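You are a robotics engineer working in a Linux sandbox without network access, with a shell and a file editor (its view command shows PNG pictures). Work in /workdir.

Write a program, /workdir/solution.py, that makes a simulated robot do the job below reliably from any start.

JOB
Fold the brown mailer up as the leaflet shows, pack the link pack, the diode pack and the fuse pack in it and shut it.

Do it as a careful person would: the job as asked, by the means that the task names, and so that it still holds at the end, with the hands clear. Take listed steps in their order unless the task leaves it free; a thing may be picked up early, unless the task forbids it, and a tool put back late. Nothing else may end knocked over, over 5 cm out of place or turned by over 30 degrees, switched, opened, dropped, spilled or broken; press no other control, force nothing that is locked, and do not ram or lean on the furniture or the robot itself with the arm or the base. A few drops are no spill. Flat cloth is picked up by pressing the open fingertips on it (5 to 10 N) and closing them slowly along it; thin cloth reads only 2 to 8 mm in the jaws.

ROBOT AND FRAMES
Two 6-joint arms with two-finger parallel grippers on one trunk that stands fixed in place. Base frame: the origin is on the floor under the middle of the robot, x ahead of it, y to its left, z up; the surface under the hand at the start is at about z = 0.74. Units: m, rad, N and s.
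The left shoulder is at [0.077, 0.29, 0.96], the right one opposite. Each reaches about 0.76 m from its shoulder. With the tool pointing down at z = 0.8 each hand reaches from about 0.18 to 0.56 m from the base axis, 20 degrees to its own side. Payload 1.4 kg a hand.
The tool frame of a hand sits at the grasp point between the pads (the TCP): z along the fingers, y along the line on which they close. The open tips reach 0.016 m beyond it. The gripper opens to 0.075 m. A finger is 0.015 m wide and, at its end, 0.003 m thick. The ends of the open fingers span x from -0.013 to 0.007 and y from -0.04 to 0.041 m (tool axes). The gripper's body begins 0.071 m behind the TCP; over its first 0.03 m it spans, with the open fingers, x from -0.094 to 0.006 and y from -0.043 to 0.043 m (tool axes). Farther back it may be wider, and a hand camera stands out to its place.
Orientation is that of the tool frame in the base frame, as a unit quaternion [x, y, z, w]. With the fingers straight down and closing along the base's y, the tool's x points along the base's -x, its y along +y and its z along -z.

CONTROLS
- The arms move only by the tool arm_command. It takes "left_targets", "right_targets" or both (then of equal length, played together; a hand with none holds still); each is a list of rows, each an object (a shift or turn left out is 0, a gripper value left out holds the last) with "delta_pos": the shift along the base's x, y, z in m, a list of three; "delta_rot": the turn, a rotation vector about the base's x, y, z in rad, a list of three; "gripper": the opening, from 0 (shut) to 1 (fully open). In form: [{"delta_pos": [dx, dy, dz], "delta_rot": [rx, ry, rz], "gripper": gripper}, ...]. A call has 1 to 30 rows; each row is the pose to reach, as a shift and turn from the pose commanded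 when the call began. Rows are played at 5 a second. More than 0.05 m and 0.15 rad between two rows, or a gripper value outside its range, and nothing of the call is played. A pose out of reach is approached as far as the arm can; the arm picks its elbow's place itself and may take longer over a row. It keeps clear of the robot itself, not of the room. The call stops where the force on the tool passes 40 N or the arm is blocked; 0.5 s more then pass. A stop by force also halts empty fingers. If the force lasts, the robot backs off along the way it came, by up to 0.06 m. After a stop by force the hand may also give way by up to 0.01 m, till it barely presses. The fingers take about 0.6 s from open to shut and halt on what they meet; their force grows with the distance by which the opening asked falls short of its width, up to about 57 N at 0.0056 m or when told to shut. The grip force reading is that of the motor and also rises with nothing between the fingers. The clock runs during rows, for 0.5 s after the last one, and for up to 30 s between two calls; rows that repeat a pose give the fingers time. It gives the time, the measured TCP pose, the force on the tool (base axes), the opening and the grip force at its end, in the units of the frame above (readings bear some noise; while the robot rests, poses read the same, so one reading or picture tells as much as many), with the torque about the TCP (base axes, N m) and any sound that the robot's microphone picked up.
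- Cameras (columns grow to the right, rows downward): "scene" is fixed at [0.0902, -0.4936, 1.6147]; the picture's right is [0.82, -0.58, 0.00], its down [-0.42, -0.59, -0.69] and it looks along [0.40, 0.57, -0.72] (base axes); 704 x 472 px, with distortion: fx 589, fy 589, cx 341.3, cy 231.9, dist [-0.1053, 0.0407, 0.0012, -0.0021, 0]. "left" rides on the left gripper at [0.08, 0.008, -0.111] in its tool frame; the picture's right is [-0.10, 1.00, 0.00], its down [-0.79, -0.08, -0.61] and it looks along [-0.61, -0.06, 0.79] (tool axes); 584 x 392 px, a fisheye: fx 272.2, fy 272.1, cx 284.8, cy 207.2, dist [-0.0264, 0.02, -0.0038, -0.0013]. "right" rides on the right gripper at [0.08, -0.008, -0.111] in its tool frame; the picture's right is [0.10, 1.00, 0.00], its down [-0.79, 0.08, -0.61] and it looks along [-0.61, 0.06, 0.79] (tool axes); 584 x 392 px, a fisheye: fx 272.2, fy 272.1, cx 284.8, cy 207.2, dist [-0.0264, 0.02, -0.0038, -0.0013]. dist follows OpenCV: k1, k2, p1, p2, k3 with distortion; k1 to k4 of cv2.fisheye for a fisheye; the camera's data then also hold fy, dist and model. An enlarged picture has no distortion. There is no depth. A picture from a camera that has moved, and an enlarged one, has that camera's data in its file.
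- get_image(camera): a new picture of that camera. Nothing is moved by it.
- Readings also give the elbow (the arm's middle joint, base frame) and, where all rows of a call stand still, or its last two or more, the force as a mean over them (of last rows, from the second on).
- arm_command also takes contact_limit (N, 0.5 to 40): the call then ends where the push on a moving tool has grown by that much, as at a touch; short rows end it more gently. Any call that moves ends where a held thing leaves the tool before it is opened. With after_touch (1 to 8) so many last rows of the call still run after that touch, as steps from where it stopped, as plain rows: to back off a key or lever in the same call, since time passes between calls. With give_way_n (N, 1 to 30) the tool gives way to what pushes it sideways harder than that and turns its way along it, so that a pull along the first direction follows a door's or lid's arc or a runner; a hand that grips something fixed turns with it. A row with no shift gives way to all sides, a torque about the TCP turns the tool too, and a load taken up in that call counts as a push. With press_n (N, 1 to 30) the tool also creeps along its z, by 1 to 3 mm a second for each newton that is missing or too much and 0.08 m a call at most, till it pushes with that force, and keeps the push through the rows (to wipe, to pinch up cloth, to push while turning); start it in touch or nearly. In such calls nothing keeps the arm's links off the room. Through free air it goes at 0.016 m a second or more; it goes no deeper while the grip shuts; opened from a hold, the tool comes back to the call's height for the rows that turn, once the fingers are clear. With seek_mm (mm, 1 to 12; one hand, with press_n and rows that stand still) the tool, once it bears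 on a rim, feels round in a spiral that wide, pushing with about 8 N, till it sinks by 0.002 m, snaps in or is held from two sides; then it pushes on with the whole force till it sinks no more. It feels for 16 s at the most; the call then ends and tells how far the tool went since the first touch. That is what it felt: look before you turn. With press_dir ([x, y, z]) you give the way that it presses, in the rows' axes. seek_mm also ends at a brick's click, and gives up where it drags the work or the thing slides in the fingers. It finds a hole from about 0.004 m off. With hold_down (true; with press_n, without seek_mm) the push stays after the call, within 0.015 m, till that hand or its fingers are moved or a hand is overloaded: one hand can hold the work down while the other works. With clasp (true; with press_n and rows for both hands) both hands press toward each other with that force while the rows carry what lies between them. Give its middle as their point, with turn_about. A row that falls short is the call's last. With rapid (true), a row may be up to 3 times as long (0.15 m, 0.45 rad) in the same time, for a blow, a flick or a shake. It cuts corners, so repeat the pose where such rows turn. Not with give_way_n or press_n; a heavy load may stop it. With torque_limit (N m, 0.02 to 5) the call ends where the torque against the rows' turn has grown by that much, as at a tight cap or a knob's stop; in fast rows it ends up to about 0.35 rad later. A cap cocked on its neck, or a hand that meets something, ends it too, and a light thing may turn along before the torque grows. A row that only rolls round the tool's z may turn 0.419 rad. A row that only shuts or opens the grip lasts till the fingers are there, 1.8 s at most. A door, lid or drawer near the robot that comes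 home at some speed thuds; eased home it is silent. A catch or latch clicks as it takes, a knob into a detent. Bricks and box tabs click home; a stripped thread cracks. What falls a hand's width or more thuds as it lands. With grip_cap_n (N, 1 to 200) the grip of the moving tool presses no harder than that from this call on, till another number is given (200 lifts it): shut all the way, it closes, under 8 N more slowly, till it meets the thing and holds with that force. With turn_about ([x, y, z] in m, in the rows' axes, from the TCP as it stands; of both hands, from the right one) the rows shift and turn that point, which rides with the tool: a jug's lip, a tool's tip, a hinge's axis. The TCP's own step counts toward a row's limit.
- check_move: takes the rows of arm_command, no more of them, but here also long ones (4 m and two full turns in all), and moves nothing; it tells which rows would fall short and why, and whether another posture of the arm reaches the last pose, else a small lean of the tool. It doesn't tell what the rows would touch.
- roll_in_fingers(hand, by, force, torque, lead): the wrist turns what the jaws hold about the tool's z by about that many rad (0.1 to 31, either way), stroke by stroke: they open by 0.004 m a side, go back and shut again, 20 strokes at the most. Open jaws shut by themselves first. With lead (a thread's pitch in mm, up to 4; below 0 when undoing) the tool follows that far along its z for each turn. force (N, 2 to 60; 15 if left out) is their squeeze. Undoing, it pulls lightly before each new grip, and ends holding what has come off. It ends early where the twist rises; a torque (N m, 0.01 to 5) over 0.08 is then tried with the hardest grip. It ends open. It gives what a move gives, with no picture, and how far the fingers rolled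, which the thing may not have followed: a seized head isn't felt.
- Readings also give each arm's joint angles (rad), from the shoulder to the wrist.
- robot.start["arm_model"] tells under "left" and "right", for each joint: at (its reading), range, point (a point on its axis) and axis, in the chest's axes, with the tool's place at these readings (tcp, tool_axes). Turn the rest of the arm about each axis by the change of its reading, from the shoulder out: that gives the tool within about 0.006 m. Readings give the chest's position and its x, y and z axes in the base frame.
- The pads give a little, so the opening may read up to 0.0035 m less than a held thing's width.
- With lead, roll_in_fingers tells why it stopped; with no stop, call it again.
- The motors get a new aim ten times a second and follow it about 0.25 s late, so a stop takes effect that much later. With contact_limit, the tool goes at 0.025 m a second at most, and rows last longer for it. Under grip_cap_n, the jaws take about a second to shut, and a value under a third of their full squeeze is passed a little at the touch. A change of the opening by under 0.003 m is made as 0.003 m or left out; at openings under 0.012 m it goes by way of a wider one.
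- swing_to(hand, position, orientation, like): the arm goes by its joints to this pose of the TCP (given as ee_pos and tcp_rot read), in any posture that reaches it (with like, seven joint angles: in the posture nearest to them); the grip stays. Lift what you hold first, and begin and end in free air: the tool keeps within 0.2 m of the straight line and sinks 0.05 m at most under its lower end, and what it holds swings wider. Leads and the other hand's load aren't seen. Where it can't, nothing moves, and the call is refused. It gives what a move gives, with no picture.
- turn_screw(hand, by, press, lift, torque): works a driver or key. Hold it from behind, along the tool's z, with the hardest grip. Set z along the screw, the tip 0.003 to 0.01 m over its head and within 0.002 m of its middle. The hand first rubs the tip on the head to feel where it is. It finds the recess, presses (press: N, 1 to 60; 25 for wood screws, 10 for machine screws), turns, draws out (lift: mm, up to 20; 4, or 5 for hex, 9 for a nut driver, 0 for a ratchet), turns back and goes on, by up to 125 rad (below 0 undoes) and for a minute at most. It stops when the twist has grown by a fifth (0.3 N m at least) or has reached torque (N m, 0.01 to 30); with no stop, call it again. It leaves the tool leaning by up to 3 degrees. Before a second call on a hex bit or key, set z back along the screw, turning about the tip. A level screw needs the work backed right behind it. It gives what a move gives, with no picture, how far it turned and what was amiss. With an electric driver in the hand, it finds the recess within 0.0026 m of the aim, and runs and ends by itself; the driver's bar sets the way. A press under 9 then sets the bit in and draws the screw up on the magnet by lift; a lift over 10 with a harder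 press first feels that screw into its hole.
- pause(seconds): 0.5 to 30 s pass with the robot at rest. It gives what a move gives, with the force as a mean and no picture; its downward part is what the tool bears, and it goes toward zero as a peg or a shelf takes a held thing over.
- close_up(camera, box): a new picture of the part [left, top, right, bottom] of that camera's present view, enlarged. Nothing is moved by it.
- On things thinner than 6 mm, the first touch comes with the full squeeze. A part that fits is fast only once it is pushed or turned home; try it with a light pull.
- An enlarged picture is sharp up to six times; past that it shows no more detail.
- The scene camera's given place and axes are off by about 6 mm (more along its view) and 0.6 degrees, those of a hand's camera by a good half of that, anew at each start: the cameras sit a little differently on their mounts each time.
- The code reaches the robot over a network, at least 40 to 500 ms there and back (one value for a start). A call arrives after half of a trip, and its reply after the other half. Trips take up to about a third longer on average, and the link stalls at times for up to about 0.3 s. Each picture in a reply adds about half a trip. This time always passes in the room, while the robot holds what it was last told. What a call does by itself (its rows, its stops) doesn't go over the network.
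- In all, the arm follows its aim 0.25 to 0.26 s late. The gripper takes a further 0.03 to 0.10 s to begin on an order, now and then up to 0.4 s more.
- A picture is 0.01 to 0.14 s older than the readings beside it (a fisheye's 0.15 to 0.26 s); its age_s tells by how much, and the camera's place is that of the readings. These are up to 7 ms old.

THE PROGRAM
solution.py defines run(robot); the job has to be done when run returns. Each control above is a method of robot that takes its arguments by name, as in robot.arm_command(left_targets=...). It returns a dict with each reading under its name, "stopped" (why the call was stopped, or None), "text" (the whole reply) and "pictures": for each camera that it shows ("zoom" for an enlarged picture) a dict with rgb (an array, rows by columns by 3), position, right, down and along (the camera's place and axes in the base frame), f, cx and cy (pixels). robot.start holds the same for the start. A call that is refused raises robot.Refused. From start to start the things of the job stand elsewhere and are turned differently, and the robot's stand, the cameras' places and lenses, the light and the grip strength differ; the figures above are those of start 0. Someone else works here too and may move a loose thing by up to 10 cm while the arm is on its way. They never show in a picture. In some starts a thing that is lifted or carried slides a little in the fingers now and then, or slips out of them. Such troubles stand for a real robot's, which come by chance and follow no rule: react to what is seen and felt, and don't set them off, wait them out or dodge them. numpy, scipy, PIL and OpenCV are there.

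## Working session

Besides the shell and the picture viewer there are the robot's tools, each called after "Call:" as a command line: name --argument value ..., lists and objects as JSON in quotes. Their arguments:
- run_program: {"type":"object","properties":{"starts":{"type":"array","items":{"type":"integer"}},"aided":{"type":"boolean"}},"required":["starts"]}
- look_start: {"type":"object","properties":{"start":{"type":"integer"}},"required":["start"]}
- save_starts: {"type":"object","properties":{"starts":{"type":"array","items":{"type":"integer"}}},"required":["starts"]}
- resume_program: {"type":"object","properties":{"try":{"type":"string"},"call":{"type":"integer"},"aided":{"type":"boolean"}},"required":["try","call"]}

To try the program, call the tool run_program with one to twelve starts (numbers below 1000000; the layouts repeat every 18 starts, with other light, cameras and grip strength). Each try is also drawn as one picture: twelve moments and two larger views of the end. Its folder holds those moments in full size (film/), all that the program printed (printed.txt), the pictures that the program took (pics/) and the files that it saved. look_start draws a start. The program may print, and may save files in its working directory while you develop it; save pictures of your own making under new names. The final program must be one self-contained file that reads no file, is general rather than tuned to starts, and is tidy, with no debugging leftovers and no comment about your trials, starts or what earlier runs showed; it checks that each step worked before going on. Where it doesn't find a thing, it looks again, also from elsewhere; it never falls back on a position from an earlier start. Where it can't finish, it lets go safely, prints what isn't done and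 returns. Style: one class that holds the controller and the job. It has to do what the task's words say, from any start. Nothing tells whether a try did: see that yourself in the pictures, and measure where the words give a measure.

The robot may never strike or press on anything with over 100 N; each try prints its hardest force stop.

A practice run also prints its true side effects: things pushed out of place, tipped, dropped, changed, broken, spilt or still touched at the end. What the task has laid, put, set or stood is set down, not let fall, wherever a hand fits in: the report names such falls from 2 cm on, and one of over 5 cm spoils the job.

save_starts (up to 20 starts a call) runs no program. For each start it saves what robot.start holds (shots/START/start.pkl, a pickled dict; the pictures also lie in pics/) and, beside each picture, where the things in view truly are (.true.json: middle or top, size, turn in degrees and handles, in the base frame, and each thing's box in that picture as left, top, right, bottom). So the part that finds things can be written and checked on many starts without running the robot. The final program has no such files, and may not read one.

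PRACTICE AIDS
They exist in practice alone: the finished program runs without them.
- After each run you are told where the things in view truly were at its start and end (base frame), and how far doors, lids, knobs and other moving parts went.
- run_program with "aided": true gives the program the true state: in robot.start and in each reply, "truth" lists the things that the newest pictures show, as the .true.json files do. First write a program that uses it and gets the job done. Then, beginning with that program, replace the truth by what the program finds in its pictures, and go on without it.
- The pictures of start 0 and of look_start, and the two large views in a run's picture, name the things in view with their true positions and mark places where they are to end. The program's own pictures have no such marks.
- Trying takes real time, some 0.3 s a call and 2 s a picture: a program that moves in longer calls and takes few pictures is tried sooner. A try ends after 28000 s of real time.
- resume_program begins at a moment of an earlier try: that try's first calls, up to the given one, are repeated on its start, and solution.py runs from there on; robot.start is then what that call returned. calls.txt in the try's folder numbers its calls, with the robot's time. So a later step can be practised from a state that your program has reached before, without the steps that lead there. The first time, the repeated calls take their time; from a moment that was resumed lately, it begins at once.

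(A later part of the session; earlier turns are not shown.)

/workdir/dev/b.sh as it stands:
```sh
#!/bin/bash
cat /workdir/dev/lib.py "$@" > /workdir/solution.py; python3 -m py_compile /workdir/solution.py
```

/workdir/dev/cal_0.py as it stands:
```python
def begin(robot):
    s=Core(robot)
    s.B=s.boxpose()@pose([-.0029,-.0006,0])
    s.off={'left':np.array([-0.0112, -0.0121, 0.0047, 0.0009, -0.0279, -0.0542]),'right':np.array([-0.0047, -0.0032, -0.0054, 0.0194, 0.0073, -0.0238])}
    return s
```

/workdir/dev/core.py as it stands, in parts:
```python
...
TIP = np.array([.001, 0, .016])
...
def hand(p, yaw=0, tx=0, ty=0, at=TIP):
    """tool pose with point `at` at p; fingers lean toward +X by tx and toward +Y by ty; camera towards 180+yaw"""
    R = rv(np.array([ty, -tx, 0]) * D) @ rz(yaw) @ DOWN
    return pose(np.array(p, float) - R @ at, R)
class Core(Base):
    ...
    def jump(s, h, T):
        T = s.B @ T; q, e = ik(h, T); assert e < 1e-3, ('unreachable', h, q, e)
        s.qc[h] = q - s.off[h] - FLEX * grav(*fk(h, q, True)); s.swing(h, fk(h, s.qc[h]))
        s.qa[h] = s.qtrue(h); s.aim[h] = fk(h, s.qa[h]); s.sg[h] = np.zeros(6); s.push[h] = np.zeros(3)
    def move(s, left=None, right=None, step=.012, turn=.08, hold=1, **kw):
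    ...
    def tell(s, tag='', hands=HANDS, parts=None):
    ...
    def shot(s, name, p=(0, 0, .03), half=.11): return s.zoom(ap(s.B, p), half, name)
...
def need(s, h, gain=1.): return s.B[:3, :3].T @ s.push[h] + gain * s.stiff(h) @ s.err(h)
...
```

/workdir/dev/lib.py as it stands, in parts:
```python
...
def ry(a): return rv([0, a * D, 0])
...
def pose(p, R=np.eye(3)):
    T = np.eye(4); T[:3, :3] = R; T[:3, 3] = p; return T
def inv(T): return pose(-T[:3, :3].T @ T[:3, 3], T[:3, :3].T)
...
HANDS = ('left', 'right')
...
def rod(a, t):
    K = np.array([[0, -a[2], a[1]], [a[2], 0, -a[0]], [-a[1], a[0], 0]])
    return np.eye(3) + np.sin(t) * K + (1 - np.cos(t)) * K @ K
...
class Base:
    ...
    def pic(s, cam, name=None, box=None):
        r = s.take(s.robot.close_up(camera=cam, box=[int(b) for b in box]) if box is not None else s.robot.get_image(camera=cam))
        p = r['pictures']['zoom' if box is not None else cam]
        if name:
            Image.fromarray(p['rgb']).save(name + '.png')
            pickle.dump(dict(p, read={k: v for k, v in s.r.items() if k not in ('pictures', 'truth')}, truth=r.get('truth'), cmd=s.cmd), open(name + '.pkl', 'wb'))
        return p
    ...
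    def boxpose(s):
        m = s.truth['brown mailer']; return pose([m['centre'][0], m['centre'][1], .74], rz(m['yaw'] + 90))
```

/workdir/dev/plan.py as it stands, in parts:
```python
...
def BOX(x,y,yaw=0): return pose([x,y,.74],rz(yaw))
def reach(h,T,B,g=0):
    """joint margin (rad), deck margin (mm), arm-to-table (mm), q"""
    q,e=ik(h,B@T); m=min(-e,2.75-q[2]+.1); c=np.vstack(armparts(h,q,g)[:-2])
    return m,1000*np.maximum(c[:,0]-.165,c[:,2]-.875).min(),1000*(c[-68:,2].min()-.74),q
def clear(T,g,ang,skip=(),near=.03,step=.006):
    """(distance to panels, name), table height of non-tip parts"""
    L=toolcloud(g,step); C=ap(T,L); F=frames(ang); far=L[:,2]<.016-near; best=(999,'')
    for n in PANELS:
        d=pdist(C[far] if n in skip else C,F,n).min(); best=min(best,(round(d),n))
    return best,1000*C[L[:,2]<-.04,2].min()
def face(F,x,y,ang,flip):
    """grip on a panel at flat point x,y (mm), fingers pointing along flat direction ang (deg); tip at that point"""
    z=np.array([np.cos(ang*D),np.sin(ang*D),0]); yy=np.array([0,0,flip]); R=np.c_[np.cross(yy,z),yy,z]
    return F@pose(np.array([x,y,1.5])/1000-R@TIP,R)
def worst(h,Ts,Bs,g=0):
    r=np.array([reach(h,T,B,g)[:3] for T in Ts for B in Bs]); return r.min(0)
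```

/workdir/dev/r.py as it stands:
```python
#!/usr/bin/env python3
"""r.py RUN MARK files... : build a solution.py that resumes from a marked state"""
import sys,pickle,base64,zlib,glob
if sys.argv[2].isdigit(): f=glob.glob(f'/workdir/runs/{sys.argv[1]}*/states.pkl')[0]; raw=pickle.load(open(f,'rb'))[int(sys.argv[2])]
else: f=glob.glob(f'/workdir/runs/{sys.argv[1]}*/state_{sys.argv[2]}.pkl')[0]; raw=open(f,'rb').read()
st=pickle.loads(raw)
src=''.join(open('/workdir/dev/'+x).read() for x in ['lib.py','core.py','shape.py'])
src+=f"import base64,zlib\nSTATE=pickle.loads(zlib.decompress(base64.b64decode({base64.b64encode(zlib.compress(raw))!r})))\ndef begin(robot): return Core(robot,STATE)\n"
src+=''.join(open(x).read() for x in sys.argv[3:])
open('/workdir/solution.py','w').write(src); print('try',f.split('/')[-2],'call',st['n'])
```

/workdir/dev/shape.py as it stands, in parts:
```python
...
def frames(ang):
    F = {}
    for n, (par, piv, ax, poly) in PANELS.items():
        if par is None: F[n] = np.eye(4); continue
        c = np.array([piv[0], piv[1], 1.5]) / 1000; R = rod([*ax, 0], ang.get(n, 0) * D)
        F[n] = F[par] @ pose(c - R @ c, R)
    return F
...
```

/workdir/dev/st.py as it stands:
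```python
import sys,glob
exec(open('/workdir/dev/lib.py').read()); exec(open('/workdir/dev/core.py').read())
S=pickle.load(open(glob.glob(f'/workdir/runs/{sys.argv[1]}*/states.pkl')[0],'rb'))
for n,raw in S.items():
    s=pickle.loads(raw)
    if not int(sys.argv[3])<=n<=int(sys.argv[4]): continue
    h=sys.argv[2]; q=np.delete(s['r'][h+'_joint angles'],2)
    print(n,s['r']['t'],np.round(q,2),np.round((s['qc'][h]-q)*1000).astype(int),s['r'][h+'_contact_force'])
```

```bash
cd /workdir; cat >> dev/plan.py <<'EOF'
def summary(h,Ts,Bs,g=0):
    out=[]
    for B in Bs:
        r=np.array([reach(h,T,BOX(*B),g)[:3] for T in Ts]); out.append(f"{r[:,0].min():5.2f}"+('d%d'%r[:,1].min() if r[:,1].min()<8 else '')+('t%d'%r[:,2].min() if r[:,2].min()<25 else ''))
    return ' '.join(f'{o:9s}' for o in out)
def score(h,Ts,Bs,g=0):
    r=worst(h,Ts,Bs,g); return min(r[0],(r[1]-0)/100,(r[2]-15)/100)
def pinch(P,axis,rho,yaw,tx,ty,w,side):
    T=hand(P,yaw,tx,ty,at=np.array([.001,side*w/2,.016])); R=rod(axis,rho*D); return pose(P-R@P,R)@T
EOF
cat > /tmp/p2.py <<'EOF'
exec(open('/workdir/dev/plan.py').read())
Bs=[(.32,0),(.32,.1),(.36,0),(.36,.1),(.40,0),(.40,.1)]; print(Bs)
print('front pinch')
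for ty in(0,15,25,35):
  for rho in(35,45,55):
    Ts=[pinch(np.array([-.0525,-.06,.003]),[0,1,0],r,90,0,ty,.07,-1) for r in(0,rho/2,rho)]
    print(ty,rho,summary('right',Ts,Bs,1))
print('wing pinch')
for tx in(20,30,40):
  for rho in(45,60):
    Ts=[pinch(np.array([.186,-.088,.003]),[-1,0,0],r,0,tx,0,.065,1) for r in(0,rho/2,rho)]
    print(tx,rho,summary('right',Ts,Bs,1))
print('wing carry')
res=[]
for flip in(1,-1):
  for d in(60,70,80,90,100,110):
    row=[];As=[(0,45),(20,40),(45,25),(70,10),(90,0),(115,-10),(135,-20),(148,-30)]
    for a,g0 in As:
      best=[]
      for g in range(-45,61,15):
        ang={'bw':a,'rlw':g}; T=face(frames(ang)['rlw'],186,-120,d,flip)
        best.append((min(score('right',[T],Bs),(clear(T,.04,ang,('rlw','lid'),.06,.012)[1]-20)/100),g))
      row.append(max(best))
    print(flip,d,' '.join(f'{s:5.2f}@{g:<3d}' for s,g in row))
EOF
python3 /tmp/p2.py
```

```text
[(0.32, 0), (0.32, 0.1), (0.36, 0), (0.36, 0.1), (0.4, 0), (0.4, 0.1)]
front pinch
0 35  0.36d4    0.12d3    0.22     -0.15      0.06     -0.28    
0 45  0.12d4   -0.28d3   -0.05     -0.38     -0.32     -0.46    
0 55 -0.15d4   -0.49d3t14 -0.41     -0.52t13  -0.60t11  -0.72t13 
15 35  0.53d4    0.51d3    0.45      0.34      0.30      0.13    
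15 45  0.34d4    0.24d3    0.18      0.01     -0.01     -0.28    
15 55  0.07d4   -0.11d3   -0.12     -0.40t12  -0.53t0   -0.44t9  
25 35  0.37d4    0.73d4    0.50      0.58      0.46      0.36    
25 45  0.37d4    0.51d4    0.33      0.31      0.16      0.05    
25 55  0.22d4    0.20d4    0.03     -0.08     -0.20     -0.35t8  
35 35  0.23d3    0.55d4    0.37      0.66      0.52      0.58    
35 45  0.23d3    0.55d4    0.37      0.59      0.32      0.34    
35 55  0.23d3    0.48d4    0.19      0.28     -0.01     -0.04    
wing pinch
20 45 -0.09     -0.73     -0.32     -0.97     -0.58     -1.23    
20 60 -0.46t21  -1.18t4   -0.70     -1.43t11  -0.96     -1.70t18 
30 45  0.24     -0.40      0.03     -0.60     -0.20     -0.83    
30 60 -0.11     -0.85t13  -0.30     -1.05     -0.51     -1.27    
40 45  0.56     -0.06      0.38     -0.23      0.18     -0.43    
40 60  0.29     -0.46      0.14     -0.61     -0.04     -0.78    
wing carryTraceback (most recent call last):
  File "/tmp/p2.py", line 22, in <module>
    best.append((min(score('right',[T],Bs),(clear(T,.04,ang,('rlw','lid'),.06,.012)[1]-20)/100),g))
                     ~~~~~^^^^^^^^^^^^^^^^
  File "<string>", line 33, in score
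  File "<string>", line 26, in worst
  File "<string>", line 13, in reach
ValueError: matmul: Input operand 1 has a mismatch in its core dimension 0, with gufunc signature (n?,k),(k,m?)->(n?,m?) (size 4 is different from 2)
```

```bash
cd /workdir; sed -i 's/r=np.array(\[reach(h,T,B,g)\[:3\] for T in Ts for B in Bs\])/r=np.array([reach(h,T,BOX(*B),g)[:3] for T in Ts for B in Bs])/' dev/plan.py; sed -i "/^print('front pinch')/,/^print('wing carry')/d" /tmp/p2.py; python3 /tmp/p2.py
```

```text
[(0.32, 0), (0.32, 0.1), (0.36, 0), (0.36, 0.1), (0.4, 0), (0.4, 0.1)]
1 60  0.37@60   0.36@60   0.05@60  -1.01@60  -1.59@15  -1.52@-45 -1.01@-30 -0.55@-30
1 70  0.24@45   0.61@60   0.24@45  -0.63@60  -1.36@30  -1.32@-45 -0.77@-30 -0.55@-15
1 80  0.07@45   0.61@45   0.39@45  -0.10@60  -1.03@30  -0.93@-30 -0.58@-15 -0.51@-15
1 90 -0.25@30   0.31@30   0.56@45   0.21@30  -0.25@15  -0.65@0   -0.91@-45 -0.85@-45
1 100 -0.73@45  -0.05@45   0.75@45   0.34@30   0.19@15   0.11@0   -0.34@-15 -0.32@-15
1 110 -1.19@45  -0.45@45   0.45@45   0.52@30   0.32@0    0.10@0    0.02@-15 -0.20@-15
-1 60 -0.30@30  -0.29@30  -0.59@45  -1.04@60  -1.34@60  -1.41@-45 -1.01@-45 -0.79@-45
-1 70 -0.40@30  -0.36@15  -0.52@30  -0.93@60  -1.29@45  -1.18@-45 -0.84@-45 -0.32@-45
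-1 80 -0.43@15  -0.45@15  -0.49@15  -0.72@15  -1.11@30  -0.98@-45 -0.32@-30  0.05@-45
-1 90 -0.84@60  -0.83@60  -0.86@60  -0.82@0   -1.08@45  -0.26@-15  0.13@-30  0.38@-45
-1 100 -0.92@30  -0.92@30  -0.93@60  -0.74@0   -0.37@-15  0.24@-15  0.36@-30  0.59@-45
-1 110 -0.69@15  -0.74@15  -0.49@0   -0.25@0    0.02@-15  0.40@-15  0.55@-45  0.51@-45
```

```bash
cd /workdir; cat > /tmp/p2.py <<'EOF'
exec(open('/workdir/dev/plan.py').read())
Bs=[(.33,0),(.33,.08),(.39,0),(.39,.08)]; print(Bs)
for flip in(1,-1):
  for d in(100,110,120,130):
    row=[];As=[(0,45),(20,40),(45,25),(70,10),(90,0),(115,-10),(135,-20),(148,-30)]
    for a,g0 in As:
      best=[]
      for g in range(-45,76,15):
        ang={'bw':a,'rlw':g}; T=face(frames(ang)['rlw'],186,-120,d,flip)
        best.append((min(score('right',[T],Bs),(clear(T,.04,ang,('rlw','lid'),.06,.012)[1]-20)/100),g))
      ok=[g for s,g in best if s>.08]
      row.append((max(best),ok))
    print(flip,d,' '.join(f'{s:5.2f}@{g:<3d}{(ok[0],ok[-1]) if ok else ""}' for (s,g),ok in row))
EOF
python3 /tmp/p2.py
```

```text
[(0.33, 0), (0.33, 0.08), (0.39, 0), (0.39, 0.08)]
1 100 -0.61@45   0.06@45   0.82@45 (15, 75)  0.39@30 (0, 75)  0.23@15 (0, 15)  0.12@0  (0, 0) -0.33@-15 -0.31@-15
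1 110 -1.06@45  -0.34@45   0.55@45 (15, 75)  0.56@30 (0, 75)  0.34@15 (0, 30)  0.14@0  (0, 0)  0.05@-15 -0.19@-15
1 120 -1.52@45  -0.75@45   0.23@60 (30, 75)  0.75@30 (0, 75)  0.50@0  (-15, 75)  0.28@-15(-15, 0) -0.01@-30 -0.11@-30
1 130 -1.95@45  -1.17@60  -0.12@60   0.80@45 (15, 75)  0.68@0  (-15, 75)  0.40@-15(-30, 0)  0.12@-30(-30, -30)  0.00@-45
-1 100 -0.83@75  -0.78@75  -0.70@0   -0.56@0   -0.30@-15  0.24@-15(-15, -15)  0.36@-30(-45, -15)  0.59@-45(-45, -30)
-1 110 -0.60@15  -0.60@15  -0.49@0   -0.09@0    0.07@-15  0.40@-15(-30, -15)  0.58@-45(-45, -15)  0.55@-45(-45, -15)
-1 120 -0.77@30  -0.49@15  -0.38@15   0.08@0    0.26@-15(-15, -15)  0.54@-30(-45, -15)  0.70@-45(-45, -15)  0.38@-45(-45, -30)
-1 130 -1.14@45  -0.53@30  -0.23@15   0.13@0  (0, 0)  0.36@-15(-15, -15)  0.72@-30(-45, -15)  0.55@-45(-45, -15)  0.24@-45(-45, -45)
```

```bash
cd /workdir; cat > /tmp/p2.py <<'EOF'
exec(open('/workdir/dev/plan.py').read())
Bs=[(.33,-.08),(.33,0),(.33,.08),(.37,-.08),(.37,0),(.37,.08),(.40,-.08),(.40,0),(.40,.08)]; print(Bs)
print('back pinch')
for ty in(0,8):
  for rho in(60,70,78):
    Ts=[pinch(np.array([.053,-.118,.003]),[0,-1,0],r,90,0,ty,.066,1) for r in(0,rho/2,rho)]
    print(ty,rho,summary('right',Ts,Bs,.9),clear(Ts[-1],.85,{'bw':rho,'fw':20},('rbe','row'),.03))
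print('front pinch')
for ty in(10,25):
  for rho in(40,50):
    Ts=[pinch(np.array([-.0525,-.06,.003]),[0,1,0],r,90,0,ty,.07,-1) for r in(0,rho/2,rho)]
    print(ty,rho,summary('right',Ts,Bs,1))
print('wing')
for d in(110,120,130):
  for a,b,g in[(38,0,20),(38,0,35),(70,0,15),(90,0,5),(115,0,-5),(135,-15,-10),(148,-25,-15),(148,-35,-10)]:
    ang={'bw':a,'lid':b,'rlw':g}; T=face(frames(ang)['rlw'],172,-114,d,1)
    c=clear(T,.04,ang,('rlw',),.06); print(d,(a,b,g),summary('right',[T],Bs),c[0],int(c[1]))
EOF
python3 /tmp/p2.py
```

```text
[(0.33, -0.08), (0.33, 0), (0.33, 0.08), (0.37, -0.08), (0.37, 0), (0.37, 0.08), (0.4, -0.08), (0.4, 0), (0.4, 0.08)]
back pinch
0 60  0.11d0    0.35      0.47      0.23      0.46      0.25      0.34      0.38      0.07     ((2, 'floor'), np.float64(14.37700780167651))
0 70 -0.17d-27  0.25d-20  0.47d-13 -0.06d-5   0.27d5    0.25      0.03      0.31      0.07     ((0, 'floor'), np.float64(2.8825158040960144))
0 78 -0.52d-48 -0.10d-36  0.29d-29 -0.38d-19 -0.05d-8   0.25d1   -0.28      0.00      0.07     ((-1, 'floor'), np.float64(-7.193426592645769))
8 60  0.03d-4   0.24d0    0.53d7    0.16      0.36      0.40      0.26      0.45      0.22     ((4, 'floor'), np.float64(13.778541018927886))
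8 70 -0.38d-30  0.02d-25  0.39d-20 -0.21d-12  0.09d-3   0.40d7   -0.09      0.15      0.22     ((0, 'row'), np.float64(2.8105224845140775))
8 78 -0.70d-56t17 -0.30d-44  0.07d-36 -0.52d-26t13 -0.22d-15  0.10d-5  -0.39d1t15 -0.14      0.14     ((-1, 'floor'), np.float64(-7.1631636111303205))
front pinch
10 40  0.38      0.36      0.25      0.27      0.21      0.05      0.16      0.07     -0.27    
10 50  0.16      0.09     -0.07      0.01     -0.10     -0.40     -0.13     -0.31     -0.42    
25 40  0.20      0.40      0.61      0.36      0.43      0.43      0.28      0.31      0.28    
25 50  0.20      0.32      0.32      0.13      0.14      0.10     -0.00     -0.01     -0.16    
wing
110 (38, 0, 20)  0.27      0.45      0.48      0.04      0.23      0.29     -0.16      0.00      0.06     (17, 'rlw') 75
110 (38, 0, 35)  0.65      0.68      0.72      0.42      0.49      0.46      0.21      0.28      0.25     (17, 'rlw') 102
110 (70, 0, 15)  0.38      0.43      0.56      0.38      0.43      0.54      0.38      0.43      0.53     (17, 'rlw') 71
110 (90, 0, 5)  0.29      0.36      0.51      0.32      0.35      0.48      0.32      0.35      0.47     (17, 'rlw') 65
110 (115, 0, -5) -0.32      0.27      0.24     -0.25      0.36      0.41     -0.20      0.35      0.50     (17, 'rlw') 58
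110 (135, -15, -10) -0.50      0.22      0.19     -0.43      0.32      0.35     -0.39      0.29      0.49     (17, 'rlw') 53
110 (148, -25, -15) -0.60      0.19      0.20     -0.55      0.14      0.37     -0.51      0.11      0.50     (17, 'rlw') 50
110 (148, -35, -10) -0.46      0.28      0.23     -0.40      0.32      0.41     -0.36      0.29      0.47     (17, 'rlw') 40
120 (38, 0, 20) -0.04      0.21      0.23     -0.29     -0.10     -0.08     -0.43     -0.34     -0.33     (14, 'rlw') 88
120 (38, 0, 35)  0.39      0.45      0.40      0.12      0.17      0.11     -0.10     -0.06     -0.12     (14, 'rlw') 106
120 (70, 0, 15)  0.54      0.57      0.65      0.54      0.57      0.64      0.54      0.57      0.63     (14, 'rlw') 96
120 (90, 0, 5)  0.48      0.54      0.64      0.49      0.53      0.64      0.49      0.53      0.62     (14, 'rlw') 91
120 (115, 0, -5)  0.07      0.23      0.27      0.11      0.40      0.43      0.13      0.53      0.56     (14, 'rlw') 83
120 (135, -15, -10) -0.09      0.14      0.19     -0.05      0.31      0.35     -0.03      0.44      0.47     (14, 'rlw') 77
120 (148, -25, -15) -0.22      0.13      0.18     -0.18      0.30      0.34     -0.16      0.33      0.46     (14, 'rlw') 73
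120 (148, -35, -10) -0.08      0.22      0.25     -0.04      0.39      0.41     -0.03      0.47      0.54     (14, 'rlw') 65
130 (38, 0, 20) -0.40     -0.25     -0.11     -0.42     -0.39     -0.44     -0.68     -0.65     -0.71     (14, 'rlw') 94
130 (38, 0, 35)  0.05      0.15      0.06     -0.22     -0.16     -0.25     -0.41     -0.41     -0.50     (14, 'rlw') 109
130 (70, 0, 15)  0.59      0.72      0.77      0.49      0.69      0.64      0.40      0.49      0.45     (14, 'rlw') 123
130 (90, 0, 5)  0.60      0.72      0.77      0.61      0.71      0.80      0.61      0.71      0.78     (14, 'rlw') 119
130 (115, 0, -5)  0.29      0.24      0.33      0.33      0.40      0.48      0.33      0.52      0.60     (14, 'rlw') 108
130 (135, -15, -10)  0.17      0.12      0.23      0.20      0.28      0.37      0.21      0.40      0.49     (14, 'rlw') 101
130 (148, -25, -15)  0.09      0.09      0.21      0.09      0.24      0.34      0.09      0.36      0.46     (14, 'rlw') 97
130 (148, -35, -10)  0.20      0.20      0.30      0.20      0.36      0.45      0.21      0.49      0.57     (14, 'rlw') 90
```

```bash
cd /workdir; cat dev/cal_0.py dev/e11.py; cat dev/flat.py; cat dev/cal0.py
```

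```text
def begin(robot):
    s=Core(robot)
    s.B=s.boxpose()@pose([-.0029,-.0006,0])
    s.off={'left':np.array([-0.0112, -0.0121, 0.0047, 0.0009, -0.0279, -0.0542]),'right':np.array([-0.0047, -0.0032, -0.0054, 0.0194, 0.0073, -0.0238])}
    return s
def main(robot):
    s=begin(robot); Y=-.06; X=-.052
    R=lambda z,a,w,x=X:hand([x,Y,z],90,-a,0,np.array([.001,-w/2-.001,.016]))
    W=lambda:s.r['right_grip_width']
    s.jump('left',hand([-.1,.27,.22],0,0,0))
    s.jump('right',R(.05,-3,.075))
    def down():
        s.move(right=(R(.015,-3,.075),1),hold=2); s.tell('free',['right'])
        s.move(right=[(R(.003,-3,.075),1,[0,0,-2]),(R(.003,-3,.075),1,[0,0,-24])],step=.004,hold=1)
    down()
    s.move(right=(R(.003,-3,.07),0),hold=5,grip_cap_n=10); s.tell('shut',['right'])
    for a in [15,30,45,52]:
        s.move(right=(R(.003,a,W()),0),turn=.08,hold=1); s.tell(f'{a}',['right'])
    s.move(right=(R(.003,52,W()),1),hold=3)
    s.move(right=(R(.005,52,.075),1,[0,0,0]),hold=1)
    down()
    for w in [.06,.045,.03,.015,.003]:
        s.move(right=(R(.003,0,w),max(0,w-.004)/.075),hold=1,step=.004,grip_cap_n=25); s.tell(f'w{w}',['right'])
    G=lambda a,h=.012:pose([-.0565,Y,.0015],ry(a-90))@hand([0,0,h],90,0,18)
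    s.move(right=(G(90),.2,[0,0,0]),hold=2)
    cur=90
    for top in [90,110,130,148]:
        s.move(right=(G(cur,.02),0),hold=3,grip_cap_n=200)
        s.move(right=[(G(a,.02),0,[0,0,-10]) for a in np.linspace(cur,top,4)],hold=3); s.tell(f'top{top}',['right'])
        cur=max(75,.64*top-9.5)
        s.move(right=[(G(a,.02),0,[0,0,0]) for a in np.linspace(top,cur,4)],hold=0)
        s.move(right=(G(cur,.02),1),hold=3); s.tell(f'rest',['right'])
    s.take(robot.pause(seconds=20)); s.tell('wait',['right'])
import sys,glob; sys.path.insert(0,'/workdir/dev')
from lib import *
from rect import load
from scipy.ndimage import map_coordinates
half=[(-121.5,0),(-121.5,100),(-119,100),(-117.5,126),(-103,152.5),(-64,152.5),(-59.5,148),(-57.5,150),(-57.5,168.3),(-54,168.3),(-54,175),(-51,237.5),(51,237.5),(54,175),(54,168.3),(57.5,168.3),(57.5,150),(59.5,148),(64,152.5),(103,152.5),(117.5,126),(119,100),(121.5,100),(122,92),(123,92),(124,100),(130,115),(145,131),(168,147),(204,147),(223,92),(230.5,92),(230.5,87.5),(268.5,87.5),(278.5,84.8),(285.8,77.5),(288.5,67.5),(288.5,0)]
OUT=np.array(half+[(x,-y) for x,y in half[::-1][1:-1]])/1000
def samples(poly,step=.006):
    P=[];N=[]
    for a,b in zip(poly,np.roll(poly,-1,0)):
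        L=np.linalg.norm(b-a)
        if L<.012: continue
        n=max(1,int((L-.006)/step)); d=(b-a)/L
        for t in (np.arange(n)+.5)/n*(L-.006)+.003:
            P.append(a+d*t);N.append([-d[1],d[0]])
    return np.array(P),np.array(N)
SP,SN=samples(OUT); k=~((SP[:,0]<-.12)&(np.abs(SP[:,1])<.014)); SP=np.c_[SP[k],np.full(k.sum(),.003)];SN=np.c_[SN[k],np.zeros(k.sum())]
def perturb(C,x): return C@pose(x[:3],rv(x[3:]))
def fit(p,B,C0,dbg=None):
    im=cv2.GaussianBlur(p['rgb'].astype(np.float32),(0,0),.7)
    lum=im.mean(2); br=(im[...,0]-im[...,2])
    lb=cv2.GaussianBlur(lum,(0,0),4); 
    dark=cv2.dilate((cv2.morphologyEx((lum<.42*np.percentile(lum,75)).astype(np.uint8),cv2.MORPH_OPEN,np.ones((4,4)))),np.ones((7,7)))
    sc=np.percentile(br,90)
    C=C0.copy(); W=ap(B,SP); W2=ap(B,SP+.001*SN)
    for rng in [36,30,24,16,10,6,4,3,3]:
        uv=project(p,W,C); tang=project(p,ap(B,SP+.001*np.cross([0,0,1],SN)),C)-uv; n=np.c_[tang[:,1],-tang[:,0]]; n/=np.linalg.norm(n,axis=1,keepdims=True)
        n*=np.sign(((project(p,W2,C)-uv)*n).sum(1))[:,None]
        t=np.arange(-rng-2,rng+2.01,.5); Q=uv[:,None]+t[None,:,None]*n[:,None]
        v=map_coordinates(br,[Q[...,1],Q[...,0]],order=1,cval=np.nan); dk=map_coordinates(dark,[Q[...,1],Q[...,0]],order=0,cval=1)
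        g=v[:,:-4]-v[:,4:]; g[(dk[:,:-4]>0)|(dk[:,4:]>0)]=0; g=np.nan_to_num(g); tt=t[2:-2]
        j=np.argmax(g*np.exp(-.5*(tt/rng)**2),1); i=np.arange(len(j)); ok=(g[i,j]>.18*sc)&(j>0)&(j<len(tt)-1)
        j=np.clip(j,1,len(tt)-2); a,b,c=g[i,j-1],g[i,j],g[i,j+1]; d=tt[j]+.25*np.clip((a-c)/np.minimum(a-2*b+c,-1e-6),-2,2)
        tgt=uv+d[:,None]*n
        for it in range(4):
            u0=project(p,W,C); r=((tgt-u0)*n).sum(1); J=np.stack([((project(p,W,perturb(C,1e-5*e))-u0)*n).sum(1)/1e-5 for e in np.eye(6)],1)
            w=ok/(1+(r/(rng/5))**2); pr=np.r_[[1/.01**2]*3,[1/.08**2]*3]*(rng/2)**2
            X=inv(C0)@C; x0=np.r_[X[:3,3],log(X[:3,:3])]
            H=J.T@(w[:,None]*J)+np.diag(pr); C=perturb(C,np.linalg.solve(H,J.T@(w*r)-pr*x0))
    good=ok&(np.abs(r)<1.5)
    if dbg is not None:
        o=p['rgb'].copy()
        for u,gd in zip(project(p,W,C),good): cv2.circle(o,(int(round(u[0])),int(round(u[1]))),1,(0,255,0) if gd else (255,0,0),-1)
        Image.fromarray(o).save(dbg)
    return C,dict(n=good.sum(),rms=r[good].std(),idx=np.where(good)[0],tgt=tgt[good],nrm=n[good],cov=np.linalg.inv(H))
if __name__=='__main__':
  for run in sys.argv[1:]:
    res=[]
    for f in sorted(glob.glob(f'runs/{run}/[lr][ei]*[0-9].pkl')):
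        p=load(f); m=[t for t in p['truth'] if t['name']=='brown mailer'][0]; B=pose([*m['centre'][:2],.74],rz(m['yaw']+90)); h='left' if 'left' in f else 'right'
        C0=campose(p); C,info=fit(p,B,C0,'/tmp/'+f.split('/')[-1][:-4]+'.png')
        T=pose(p['read'][h+'_ee_pos'],Rot.from_quat(p['read'][h+'_tcp_rot']).as_matrix()); Tt=C@inv(C0)@T
        print(f[-11:-4],info['n'],round(info['rms'],2),'tcp',np.round(1000*(Tt-T)[:3,3],1),'rot',np.round(log(C[:3,:3]@C0[:3,:3].T)/D,1))
        res.append(dict(h=h,p={k:v for k,v in p.items() if k!='rgb'},B=B,C=C,C0=C0,T=T,**info))
    pickle.dump(res,open(f'runs/{run}/fits.pkl','wb'))
import sys; exec(open('/workdir/dev/lib.py').read()); exec(open('/workdir/dev/core.py').read())
from scipy.optimize import least_squares
for run in sys.argv[1:]:
    R=pickle.load(open(f'runs/{run}/fits.pkl','rb'))
    for r in R:
        h=r['h']; r['q']=np.delete(r['p']['read'][h+'_joint angles'],2); r['qc'],_=ik(h,r['p']['cmd'][h],r['q']); r['M']=inv(r['T'])@r['C0']
        r['q1']=r['q']+FLEX*grav(*fk(h,r['q'],True))-LASH*np.tanh((r['qc']-r['q'])/.004)
        r['W']=np.linalg.cholesky(np.linalg.inv(r['cov']*1+np.diag([.0004**2]*3+[.0015**2]*3))).T
    def err(x):
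        o=[]
        for r in R:
            y=x[:12] if r['h']=='left' else x[12:24]
            X=inv(r['C'])@r['B']@inv(pose([x[24],x[25],0],rv([0,0,x[26]])))@inv(r['B'])@fk(r['h'],r['q1']+y[:6])@r['M']@pose(y[6:9],rv(y[9:12])); o.append(r['W']@np.r_[X[:3,3],log(X[:3,:3])])
        return np.concatenate(o)
    sig=np.r_[[.05]*6,[.004]*3,[.007]*3,[.05]*6,[.004]*3,[.007]*3,[.0005,.0005,.006]]
    sol=least_squares(lambda x:np.r_[err(x),x/sig],np.zeros(27),x_scale=sig,loss='soft_l1',f_scale=2); x=sol.x
    print(run,sol.cost); print(np.round(x[:12],4).tolist()); print(np.round(x[12:24],4).tolist()); print(x[24:])
```

```bash
cd /workdir; cat > dev/steps.py <<'EOF'
Z=np.array([0,0,1.])
def up(T,z): return pose([0,0,z])@T
def back(T,d): return T@pose([0,0,-d])
def face(F,x,y,ang,flip):
    z=np.array([np.cos(ang*D),np.sin(ang*D),0]); yy=np.array([0,0,flip]); R=np.c_[np.cross(yy,z),yy,z]
    return F@pose(np.array([x,y,1.5])/1000-R@TIP,R)
def fix(s):
    s.B=s.boxpose()@s.dB
def pinch(s,h,P,out,rho,width,yaw,tx=0,ty=0,first=None):
    P=np.array(P); axis=np.cross(out,Z); side=-np.sign(hand(P,yaw,tx,ty)[:3,1]@out)
    def G(a,w):
        R=rod(axis,a*D); return pose(P-R@P,R)@hand(P,yaw,tx,ty,np.array([.001,side*(w/2+.001),.016]))
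    s.move(**{h:(first or [])+[(up(G(-3,.075),.06),1)]},step=.035,turn=.13,hold=0)
    s.move(**{h:(up(G(-3,.075),.012),1)},hold=1); s.tell('over',[h])
    s.move(**{h:[(G(-3,.075),1,[0,0,-2]),(G(-3,.075),1,[0,0,-22])]},step=.004)
    s.move(**{h:(G(-3,width),0)},hold=5,grip_cap_n=10); s.tell('shut',[h])
    w=s.r[h+'_grip_width']
    s.move(**{h:[(G(a,w),0) for a in np.linspace(0,rho,5)]},turn=.08); s.tell('roll',[h])
    s.move(**{h:[(G(rho,.075),1)]*4+[(G(rho,.075),1,[0,0,0]),(back(G(rho,.075),.05),1)]},hold=0,step=.02); s.tell('rest',[h])
def hold(s,h,T,first=None,F=15):
    s.move(**{h:(first or [])+[(up(T,.06),0)]},step=.035,turn=.13,hold=0,grip_cap_n=20)
    s.move(**{h:[(up(T,.008),0),(up(T,.004),0),(T,0,[0,0,-2]),(T,0,[0,0,-F])]},step=.015,hold=0); s.tell('hold',[h])
def lift(s,h,more=()):
    T=inv(s.B)@s.aim[h]
    s.move(**{h:[(T,None,[0,0,0]),up(T,.07)]+list(more)},step=.03,turn=.13,hold=0)
def drag(s,x,y):
    X=inv(s.B)@pose([x,y,.74]); H={h:hand([0,k*.135,.003],0,10,-k*10) for h,k in zip(HANDS,(1,-1))}
    for h in HANDS: s.jump(h,up(H[h],.08))
    s.move(**{h:[(up(H[h],.008),0),(up(H[h],.004),0),(H[h],0,[0,0,-2]),(H[h],0,[0,0,-6])] for h in HANDS},step=.015); s.tell('on')
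    f={h:(X@H[h]-H[h])[:3,3] for h in HANDS}; f={h:2.4*f[h]/np.linalg.norm(f[h])-6*Z for h in HANDS}
    s.move(**{h:[(H[h],0,f[h]),(X@H[h],0,f[h]),(X@H[h],0,-6*Z)] for h in HANDS},step=.006); s.tell('dragged')
    s.move(**{h:[(X@H[h],0,0*Z),(up(X@H[h],.1),0)] for h in HANDS},step=.03,hold=0); s.tell('off')
def wing(a,b,g): return face(frames({'bw':a,'lid':b,'rlw':g})['rlw'],172,-112,112,1)
def backwall(s,a0):
    T=wing(a0-2,0,30); d=wing(a0,0,0)[:3,2]
    s.move(right=[(pose(-.07*d+.03*Z)@T,1),(pose(-.05*d)@T,1)],step=.035,turn=.13,hold=0); s.move(right=(T,1),hold=1); s.tell('round',['right'])
    s.move(right=(T,0),hold=4,grip_cap_n=200); s.tell('grip',['right'])
    hold(s,'left',hand([-.03,.06,.003],-80,15,-20))
    push=lambda a,f,g=3:ry(-a)@[-g,0,f]
    for a,b,g,f in[(70,0,15,1.9),(90,0,5,2.3),(110,0,-3,2.6)]:
        s.move(right=(wing(a,b,g),0,push(a,f))); s.tell(f'a{a}',['right'])
    lift(s,'left',[hand([-.06,.24,.16],-40,15,-20)])
    for a,b,g,f in[(125,-8,-7,3.2),(137,-17,-10,4),(147,-28,-12,5.5)]:
        s.move(right=(wing(a,b,g),0,push(a,f))); s.tell(f'a{a}',['right'])
    s.move(right=(wing(147,-28,-12),0,s.need('right')),hold=2); s.tell('more',['right'])
    s.move(right=[(wing(120,-20,-8),0,push(120,2)),(wing(87,-10,-3),0,push(87,0,2))]); s.tell('back',['right'])
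    T=wing(87,-10,-3); s.move(right=[(T,.5,[0,0,0])]*3+[(back(T,.06),.5)],step=.02); s.tell('free',['right'])
EOF
cat > dev/e16.py <<'EOF'
def main(robot):
    s=begin(robot); s.dB=inv(s.boxpose())@s.B
    drag(s,.375,.04); fix(s)
    s.move(left=hand([-.06,.22,.16],-40,15,-20),step=.035,turn=.13,hold=0)
    pinch(s,'right',[-.052,-.06,.003],[-1,0,0],42,.069,90,0,20); fix(s)
    pinch(s,'right',[.053,-.118,.003],[1,0,0],62,.065,90,0,0); fix(s)
    s.shot('a',half=.16)
    s.move(right=(hand([.06,-.2,.16],45,0,30),1),step=.035,turn=.13,hold=0)
    backwall(s,30); s.shot('b',half=.2)
EOF
dev/b.sh dev/core.py dev/shape.py dev/cal_0.py dev/steps.py dev/e16.py; python3 dev/dry.py 0
```

```text
Traceback (most recent call last):
  File "/workdir/dev/dry.py", line 115, in <module>
    ns['run'](f); print('dry ok, t=',round(f.t))
    ~~~~~~~~~^^^
  File "<string>", line 210, in run
  File "<string>", line 301, in main
  File "<string>", line 268, in pinch
  File "<string>", line 185, in move
AssertionError: ('IK short', 'right', np.float64(0.0456), array([ 0.5171,  1.213 ,  0.7671,  1.5359,  0.8707, -0.9691]), array([-0.0492, -0.0771,  0.0637]))
```

```bash
cd /workdir; python3 - <<'EOF'
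p='dev/steps.py'; s=open(p).read()
s=s.replace("s.tell('off')\n","s.tell('off')\n    if type(s.robot).__name__=='Fake': s.truth['brown mailer'].update(centre=[x,y,.741],yaw=-90)\n")
open(p,'w').write(s)
EOF
dev/b.sh dev/core.py dev/shape.py dev/cal_0.py dev/steps.py dev/e16.py; python3 dev/dry.py 0
```

```text
  !! deck right 2 t=44.6Traceback (most recent call last):
  File "/workdir/dev/dry.py", line 115, in <module>
    ns['run'](f); print('dry ok, t=',round(f.t))
    ~~~~~~~~~^^^
  File "<string>", line 210, in run
  File "<string>", line 306, in main
  File "<string>", line 286, in backwall
  File "<string>", line 185, in move
AssertionError: ('IK short', 'right', np.float64(0.0655), array([ 0.0771,  1.3686,  0.2402,  1.5359,  0.7138, -0.4991]), array([ 0.1532, -0.1794,  0.1181]))
```

```bash
cd /workdir; python3 - <<'EOF'
p='dev/steps.py'; s=open(p).read()
s=s.replace("d=wing(a0,0,0)[:3,2]","d=np.array([.1,1,0])").replace("(back(G(rho,.075),.05),1)","(up(back(G(rho,.075),.02),.035),1)").replace("172,-112,112,1","170,-112,108,1")
open(p,'w').write(s)
EOF
dev/b.sh dev/core.py dev/shape.py dev/cal_0.py dev/steps.py dev/e16.py; python3 dev/dry.py 0
```

```text
  !! deck right 2 t=44.4
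dry ok, t= 86
```

Call:
run_program --starts '[0]' --aided true

```text
start 0: the program ran to its end; ended at 84 s after 36 calls; force stops 0; side effects: none; picture: runs/022_start0/film.png
truly, at the start (base frame, m): brown mailer middle [0.42, 0.045, 0.741], turned -96.0 degrees; link pack middle [0.505, -0.244, 0.748], turned 4.0 degrees; brown mailer inside top [0.424, 0.045, 0.743], turned -96.0 degrees; diode pack middle [0.607, -0.185, 0.748], turned 57.0 degrees; fuse pack middle [0.552, 0.317, 0.748], turned -154.0 degrees; brown mailer left front ear middle [0.346, 0.178, 0.741], turned to -0.0 degrees (shut 90.0, open 0.0); brown mailer front wall middle [0.332, 0.054, 0.741], turned to 0.0 degrees (shut 90.0, open 0.0); brown mailer left outer wall middle [0.434, 0.181, 0.741], turned to -0.0 degrees (shut 90.0, open 0.0); brown mailer left wall top middle [0.438, 0.216, 0.741], turned to 0.0 degrees (shut 90.0, open 0.0); brown mailer left inner wall middle [0.441, 0.251, 0.741], turned to 0.0 degrees (shut 90.0, open 0.0); brown mailer right front ear middle [0.321, -0.07, 0.741], turned to -0.0 degrees (shut 90.0, open 0.0); two-stud strip middle [0.36, -0.405, 0.745], turned -5.0 degrees; brown mailer left back ear middle [0.52, 0.161, 0.741], turned to 0.0 degrees (shut 90.0, open 0.0); brown mailer back wall middle [0.509, 0.036, 0.741], turned to -0.0 degrees (shut 90.0, open 0.0); brown mailer right outer wall middle [0.407, -0.09, 0.741], turned to -0.0 degrees (shut 90.0, open 0.0); three-stud strip middle [0.4, -0.35, 0.745], turned 1.0 degrees
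truly, at the end (base frame, m): brown mailer middle [0.385, 0.044, 0.742], turned -93.0 degrees; link pack middle [0.505, -0.244, 0.748], turned 4.0 degrees; brown mailer inside top [0.389, 0.044, 0.743], turned -93.0 degrees; diode pack middle [0.607, -0.185, 0.748], turned 57.0 degrees; fuse pack middle [0.552, 0.317, 0.748], turned -154.0 degrees; brown mailer right back ear middle [0.466, -0.085, 0.741], turned to -0.0 degrees (shut 90.0, open 0.0); brown mailer right wall top middle [0.376, -0.127, 0.742], turned to 0.1 degrees (shut 90.0, open 0.0); brown mailer right inner wall middle [0.374, -0.163, 0.742], turned to -0.0 degrees (shut 90.0, open 0.0); brown mailer right outer wall middle [0.378, -0.092, 0.742], turned to 0.2 degrees (shut 90.0, open 0.0); brown mailer right lid wing middle [0.555, -0.081, 0.742], turned to 0.0 degrees (shut 90.0, open 0.0); brown mailer left inner wall middle [0.396, 0.251, 0.742], turned to -0.0 degrees (shut 90.0, open 0.0); brown mailer left wall top middle [0.394, 0.216, 0.742], turned to 0.1 degrees (shut 90.0, open 0.0); brown mailer left front ear middle [0.305, 0.174, 0.751], turned to 0.0 degrees (shut 90.0, open 0.0); brown mailer left outer wall middle [0.392, 0.18, 0.742], turned to 0.0 degrees (shut 90.0, open 0.0); four-stud strip middle [0.38, -0.3, 0.745], turned -3.0 degrees; brown mailer right front ear middle [0.292, -0.076, 0.751], turned to 0.0 degrees (shut 90.0, open 0.0)
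truly, parts that move: brown mailer left front ear turns from 90 (shut) to 0 (open) degrees: -0 at the start, -0 to -0 on the way, 0 at the end; brown mailer front wall turns from 90 (shut) to 0 (open) degrees: 0 at the start, 0 to 44.2 on the way, 17 at the end; brown mailer left outer wall turns from 90 (shut) to 0 (open) degrees: -0 at the start, -0 to 0.1 on the way, 0 at the end; brown mailer left wall top turns from 90 (shut) to 0 (open) degrees: 0 at the start, 0 to 0.1 on the way, 0.1 at the end; brown mailer left inner wall turns from 90 (shut) to 0 (open) degrees: 0 at the start, 0 to 0 on the way, -0 at the end; brown mailer right front ear turns from 90 (shut) to 0 (open) degrees: -0 at the start, -0 to -0 on the way, 0 at the end; brown mailer left back ear turns from 90 (shut) to 0 (open) degrees: 0 at the start, 0 to 0 on the way, 0 at the end; brown mailer back wall turns from 90 (shut) to 0 (open) degrees: -0 at the start, -0.1 to -0 on the way, -0 at the end
5 134.9 2.3] e=[-4.5 -0.1 -0.7] F=[0.4 -0.8 -5.2] w=0.0,43.6 r tip=[-3.1 -138.7 2.6] e=[-3.1 -3.7 -0.4] F=[0.1 0.9 -5. ] w=0.0,40.6 box=[3 1],0,t0
#4 dragged l tip=[-53.9 129.4 2.9] e=[1.6 4.2 -0.1] F=[0.1 -0.5 -3.3] w=0.0,43.5 r tip=[-28.5 -146. 3.7] e=[-1.2 -2.6 0.7] F=[-0.1 0.7 -3. ] w=0.0,40.1 box=[-28 -6],4,t0
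#5 off l tip=[-47.2 128.5 105.1] e=[8.2 3.3 2.1] F=[-1.3 0.1 1.2] w=0.0,43.9 r tip=[-22.1 -139.3 108. ] e=[5.1 4. 5. ] F=[-0.7 -0.6 0.7] w=0.0,39.9 box=[-28 -6],4,t0
#8 over r tip=[-91.9 -60.9 10.7] e=[-1.4 -0.9 -2.3] F=[0. 0. -0.1] w=74.9,0.0 box=[3 1],-0,t0
#10 shut r tip=[-94.8 -63.4 0.9] e=[-7.3 -3.4 -0.2] F=[0.6 0.9 -19.2] w=66.2,8.1 box=[1 1],-0,t0
#11 roll r tip=[-82.1 -64.5 20.9] e=[-4.7 -4.5 -4.9] F=[4.2 1.2 -13.4] w=60.8,13.1 box=[2 1],-0,t0 fw=44
#12 rest r tip=[-66.7 -63.9 76.9] e=[1.3 3. -0.8] F=[0.4 -0.8 1.5] w=74.9,0.2 box=[2 1],-0,t0 fw=17
#14 over r tip=[90.8 -117.1 13.6] e=[-0.7 0.9 0.6] F=[0.1 -0.3 -1.2] w=74.9,0.0 box=[3 1],-0,t0
#16 shut r tip=[91.7 -116. -1.6] e=[5.2 2. -2.9] F=[-0. 0.4 -13.2] w=45.4,0.0 box=[2 2],-0,t0
#17 roll r tip=[58.4 -115.9 -1.1] e=[-5.7 2.1 -25.1] F=[-5.4 -1.4 -11.1] w=0.0,8.2 box=[0 2],-1,t0 fw=17
#18 rest r tip=[56.2 -110.9 88.1] e=[2.7 7.1 6.7] F=[-0.8 -0.5 -0.2] w=74.6,0.1 box=[-1 2],-1,t0 fw=17
#22 round r tip=[150.3 -108.6 63.3] e=[-1.7 0.7 -0.3] F=[0.1 -0. 0.1] w=74.6,0.0 box=[3 1],-0,t0
#23 grip r tip=[153.2 -107.8 63.9] e=[1.1 1.5 0.3] F=[0. 0. 0.] w=0.0,43.9 box=[3 1],-0,t0
#25 hold l tip=[-38. 62.5 2.9] e=[-8. 2.5 -0.1] F=[3.7 -1.4 -21. ] w=0.0,44.3 box=[3 1],-0,t0 fw=17
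#26 a70 r tip=[68.7 -111.3 94.5] e=[-21.8 0. -15.4] F=[-0.1 -0. 0.9] w=0.0,44.1 box=[4 1],-0,t0 fw=17
#27 a90 r tip=[35.7 -114.5 96.7] e=[-19. -2.5 -18.3] F=[-0.3 -0.2 0.7] w=0.0,43.6 box=[4 1],-0,t0 fw=17
#28 a110 r tip=[1.7 -117.1 90.7] e=[-17. -5.1 -17.8] F=[0.4 0.5 -0.4] w=0.0,44.2 box=[4 1],-0,t0 fw=17
#30 a125 r tip=[-16.3 -119.3 79.8] e=[-15.6 -7.4 -19.2] F=[0.7 0.7 -0.3] w=0.0,44.0 box=[4 1],-0,t0 fw=17
#31 a137 r tip=[-31.3 -122.1 62.6] e=[-19. -10.4 -27. ] F=[-0.3 -0.2 -0.5] w=0.0,44.2 box=[4 1],-0,t0 fw=17
#32 a147 r tip=[-37.9 -124.4 52.2] e=[-19.9 -12.9 -29.1] F=[-0.7 -0.5 -0.3] w=0.0,43.9 box=[4 1],-0,t0 fw=17
#33 more r tip=[-21.3 -115.1 66.3] e=[-3.3 -3.6 -15. ] F=[-0.4 -0.3 0.8] w=0.0,44.1 box=[4 1],-0,t0 fw=17
#34 back r tip=[70.7 -117.2 101.3] e=[-1.1 -5.2 -12.2] F=[-0.4 -0.3 1. ] w=0.0,43.6 box=[4 1],-0,t0
#35 free r tip=[77.7 -171.7 128.5] e=[-1.1 -2.7 -2.3] F=[0.1 -0. 0.1] w=38.1,0.0 box=[4 1],-0,t0
```

```bash
cd /workdir; ls runs/022_start0 runs/022_start0/pics | head -70 | tr '\n' ' '; cat dev/mont.py; python3 dev/st.py 022 right 13 17
```

```text
runs/022_start0: a.pkl a.png b.pkl b.png calls.txt film film.png pics printed.txt solution.py states.pkl text.txt  runs/022_start0/pics: 000_left.json 000_left.png 000_right.json 000_right.png 000_scene.json 000_scene.png 026_zoom.json 026_zoom.png 049_zoom.json 049_zoom.png import sys,glob
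from PIL import Image,ImageDraw
out=sys.argv[1]; cols=int(sys.argv[2]); sc=float(sys.argv[3]); fs=sys.argv[4:]
ims=[Image.open(f).convert('RGB') for f in fs]
w=int(max(i.width for i in ims)*sc); h=int(max(i.height for i in ims)*sc)
W=Image.new('RGB',(w*cols,h*((len(ims)+cols-1)//cols)))
for k,(i,f) in enumerate(zip(ims,fs)):
    i=i.resize((int(i.width*sc),int(i.height*sc)),Image.LANCZOS); ImageDraw.Draw(i).text((3,3),f.split('/')[-1][:-4],fill=(255,255,0))
    W.paste(i,((k%cols)*w,(k//cols)*h))
W.save('/workdir/pics/'+out+'.png')
13 32.0 [ 0.56  1.07  0.83  1.25  1.51 -0.95] [ -9  19  -1 -32  38 -19] [-9.0, -5.4, 0.4]
14 33.9 [ 0.56  1.11  0.95  1.09  1.54 -0.95] [ -9  32  -1  -5  13 -15] [1.2, 1.4, 2.5]
15 36.6 [ 0.56  1.14  0.96  1.07  1.53 -0.96] [-10 145  61 -95 -52 -18] [-3.4, 1.0, 24.8]
16 39.1 [ 0.57  1.11  1.02  1.    1.54 -0.94] [  5  94  47 -49 -67   1] [1.1, -0.6, 16.5]
17 43.4 [ 0.88  0.87  2.22 -0.77  2.25 -0.98] [  16  100   69  218 -119   52] [6.2, 2.2, 16.0]
```

```bash
cd /workdir; cat > dev/e17.py <<'EOF'
def main(robot):
    s=begin(robot); h='right'; P=np.array([.053,-.118,.003]); out=[1,0,0]; yaw=90
    axis=np.cross(out,Z); side=-np.sign(hand(P,yaw)[:3,1]@out)
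    def G(a,w):
        R=rod(axis,a*D); return pose(P-R@P,R)@hand(P,yaw,0,0,np.array([.001,side*(w/2+.001),.016]))
    s.pic('right','a')
    s.move(**{h:[(G(-3,.075),1,[0,0,-2]),(G(-3,.075),1,[0,0,-22])]},step=.004); s.tell('press',[h]); s.pic('right','b'); s.shot('sb',(.09,-.118,0),.06)
    s.move(**{h:(G(-3,.07),.85)},hold=3,grip_cap_n=10); s.tell('shut',[h]); s.pic('right','c')
    s.move(**{h:(G(-3,.065),.7)},hold=3,grip_cap_n=10); s.tell('shut',[h]); s.pic('right','d'); s.shot('sd',(.09,-.118,0),.06)
EOF
dev/r.py 022 14 dev/steps.py dev/e17.py; python3 dev/dry.py 0
```

```text
try 022_start0 call 14
dry ok, t= 6
```

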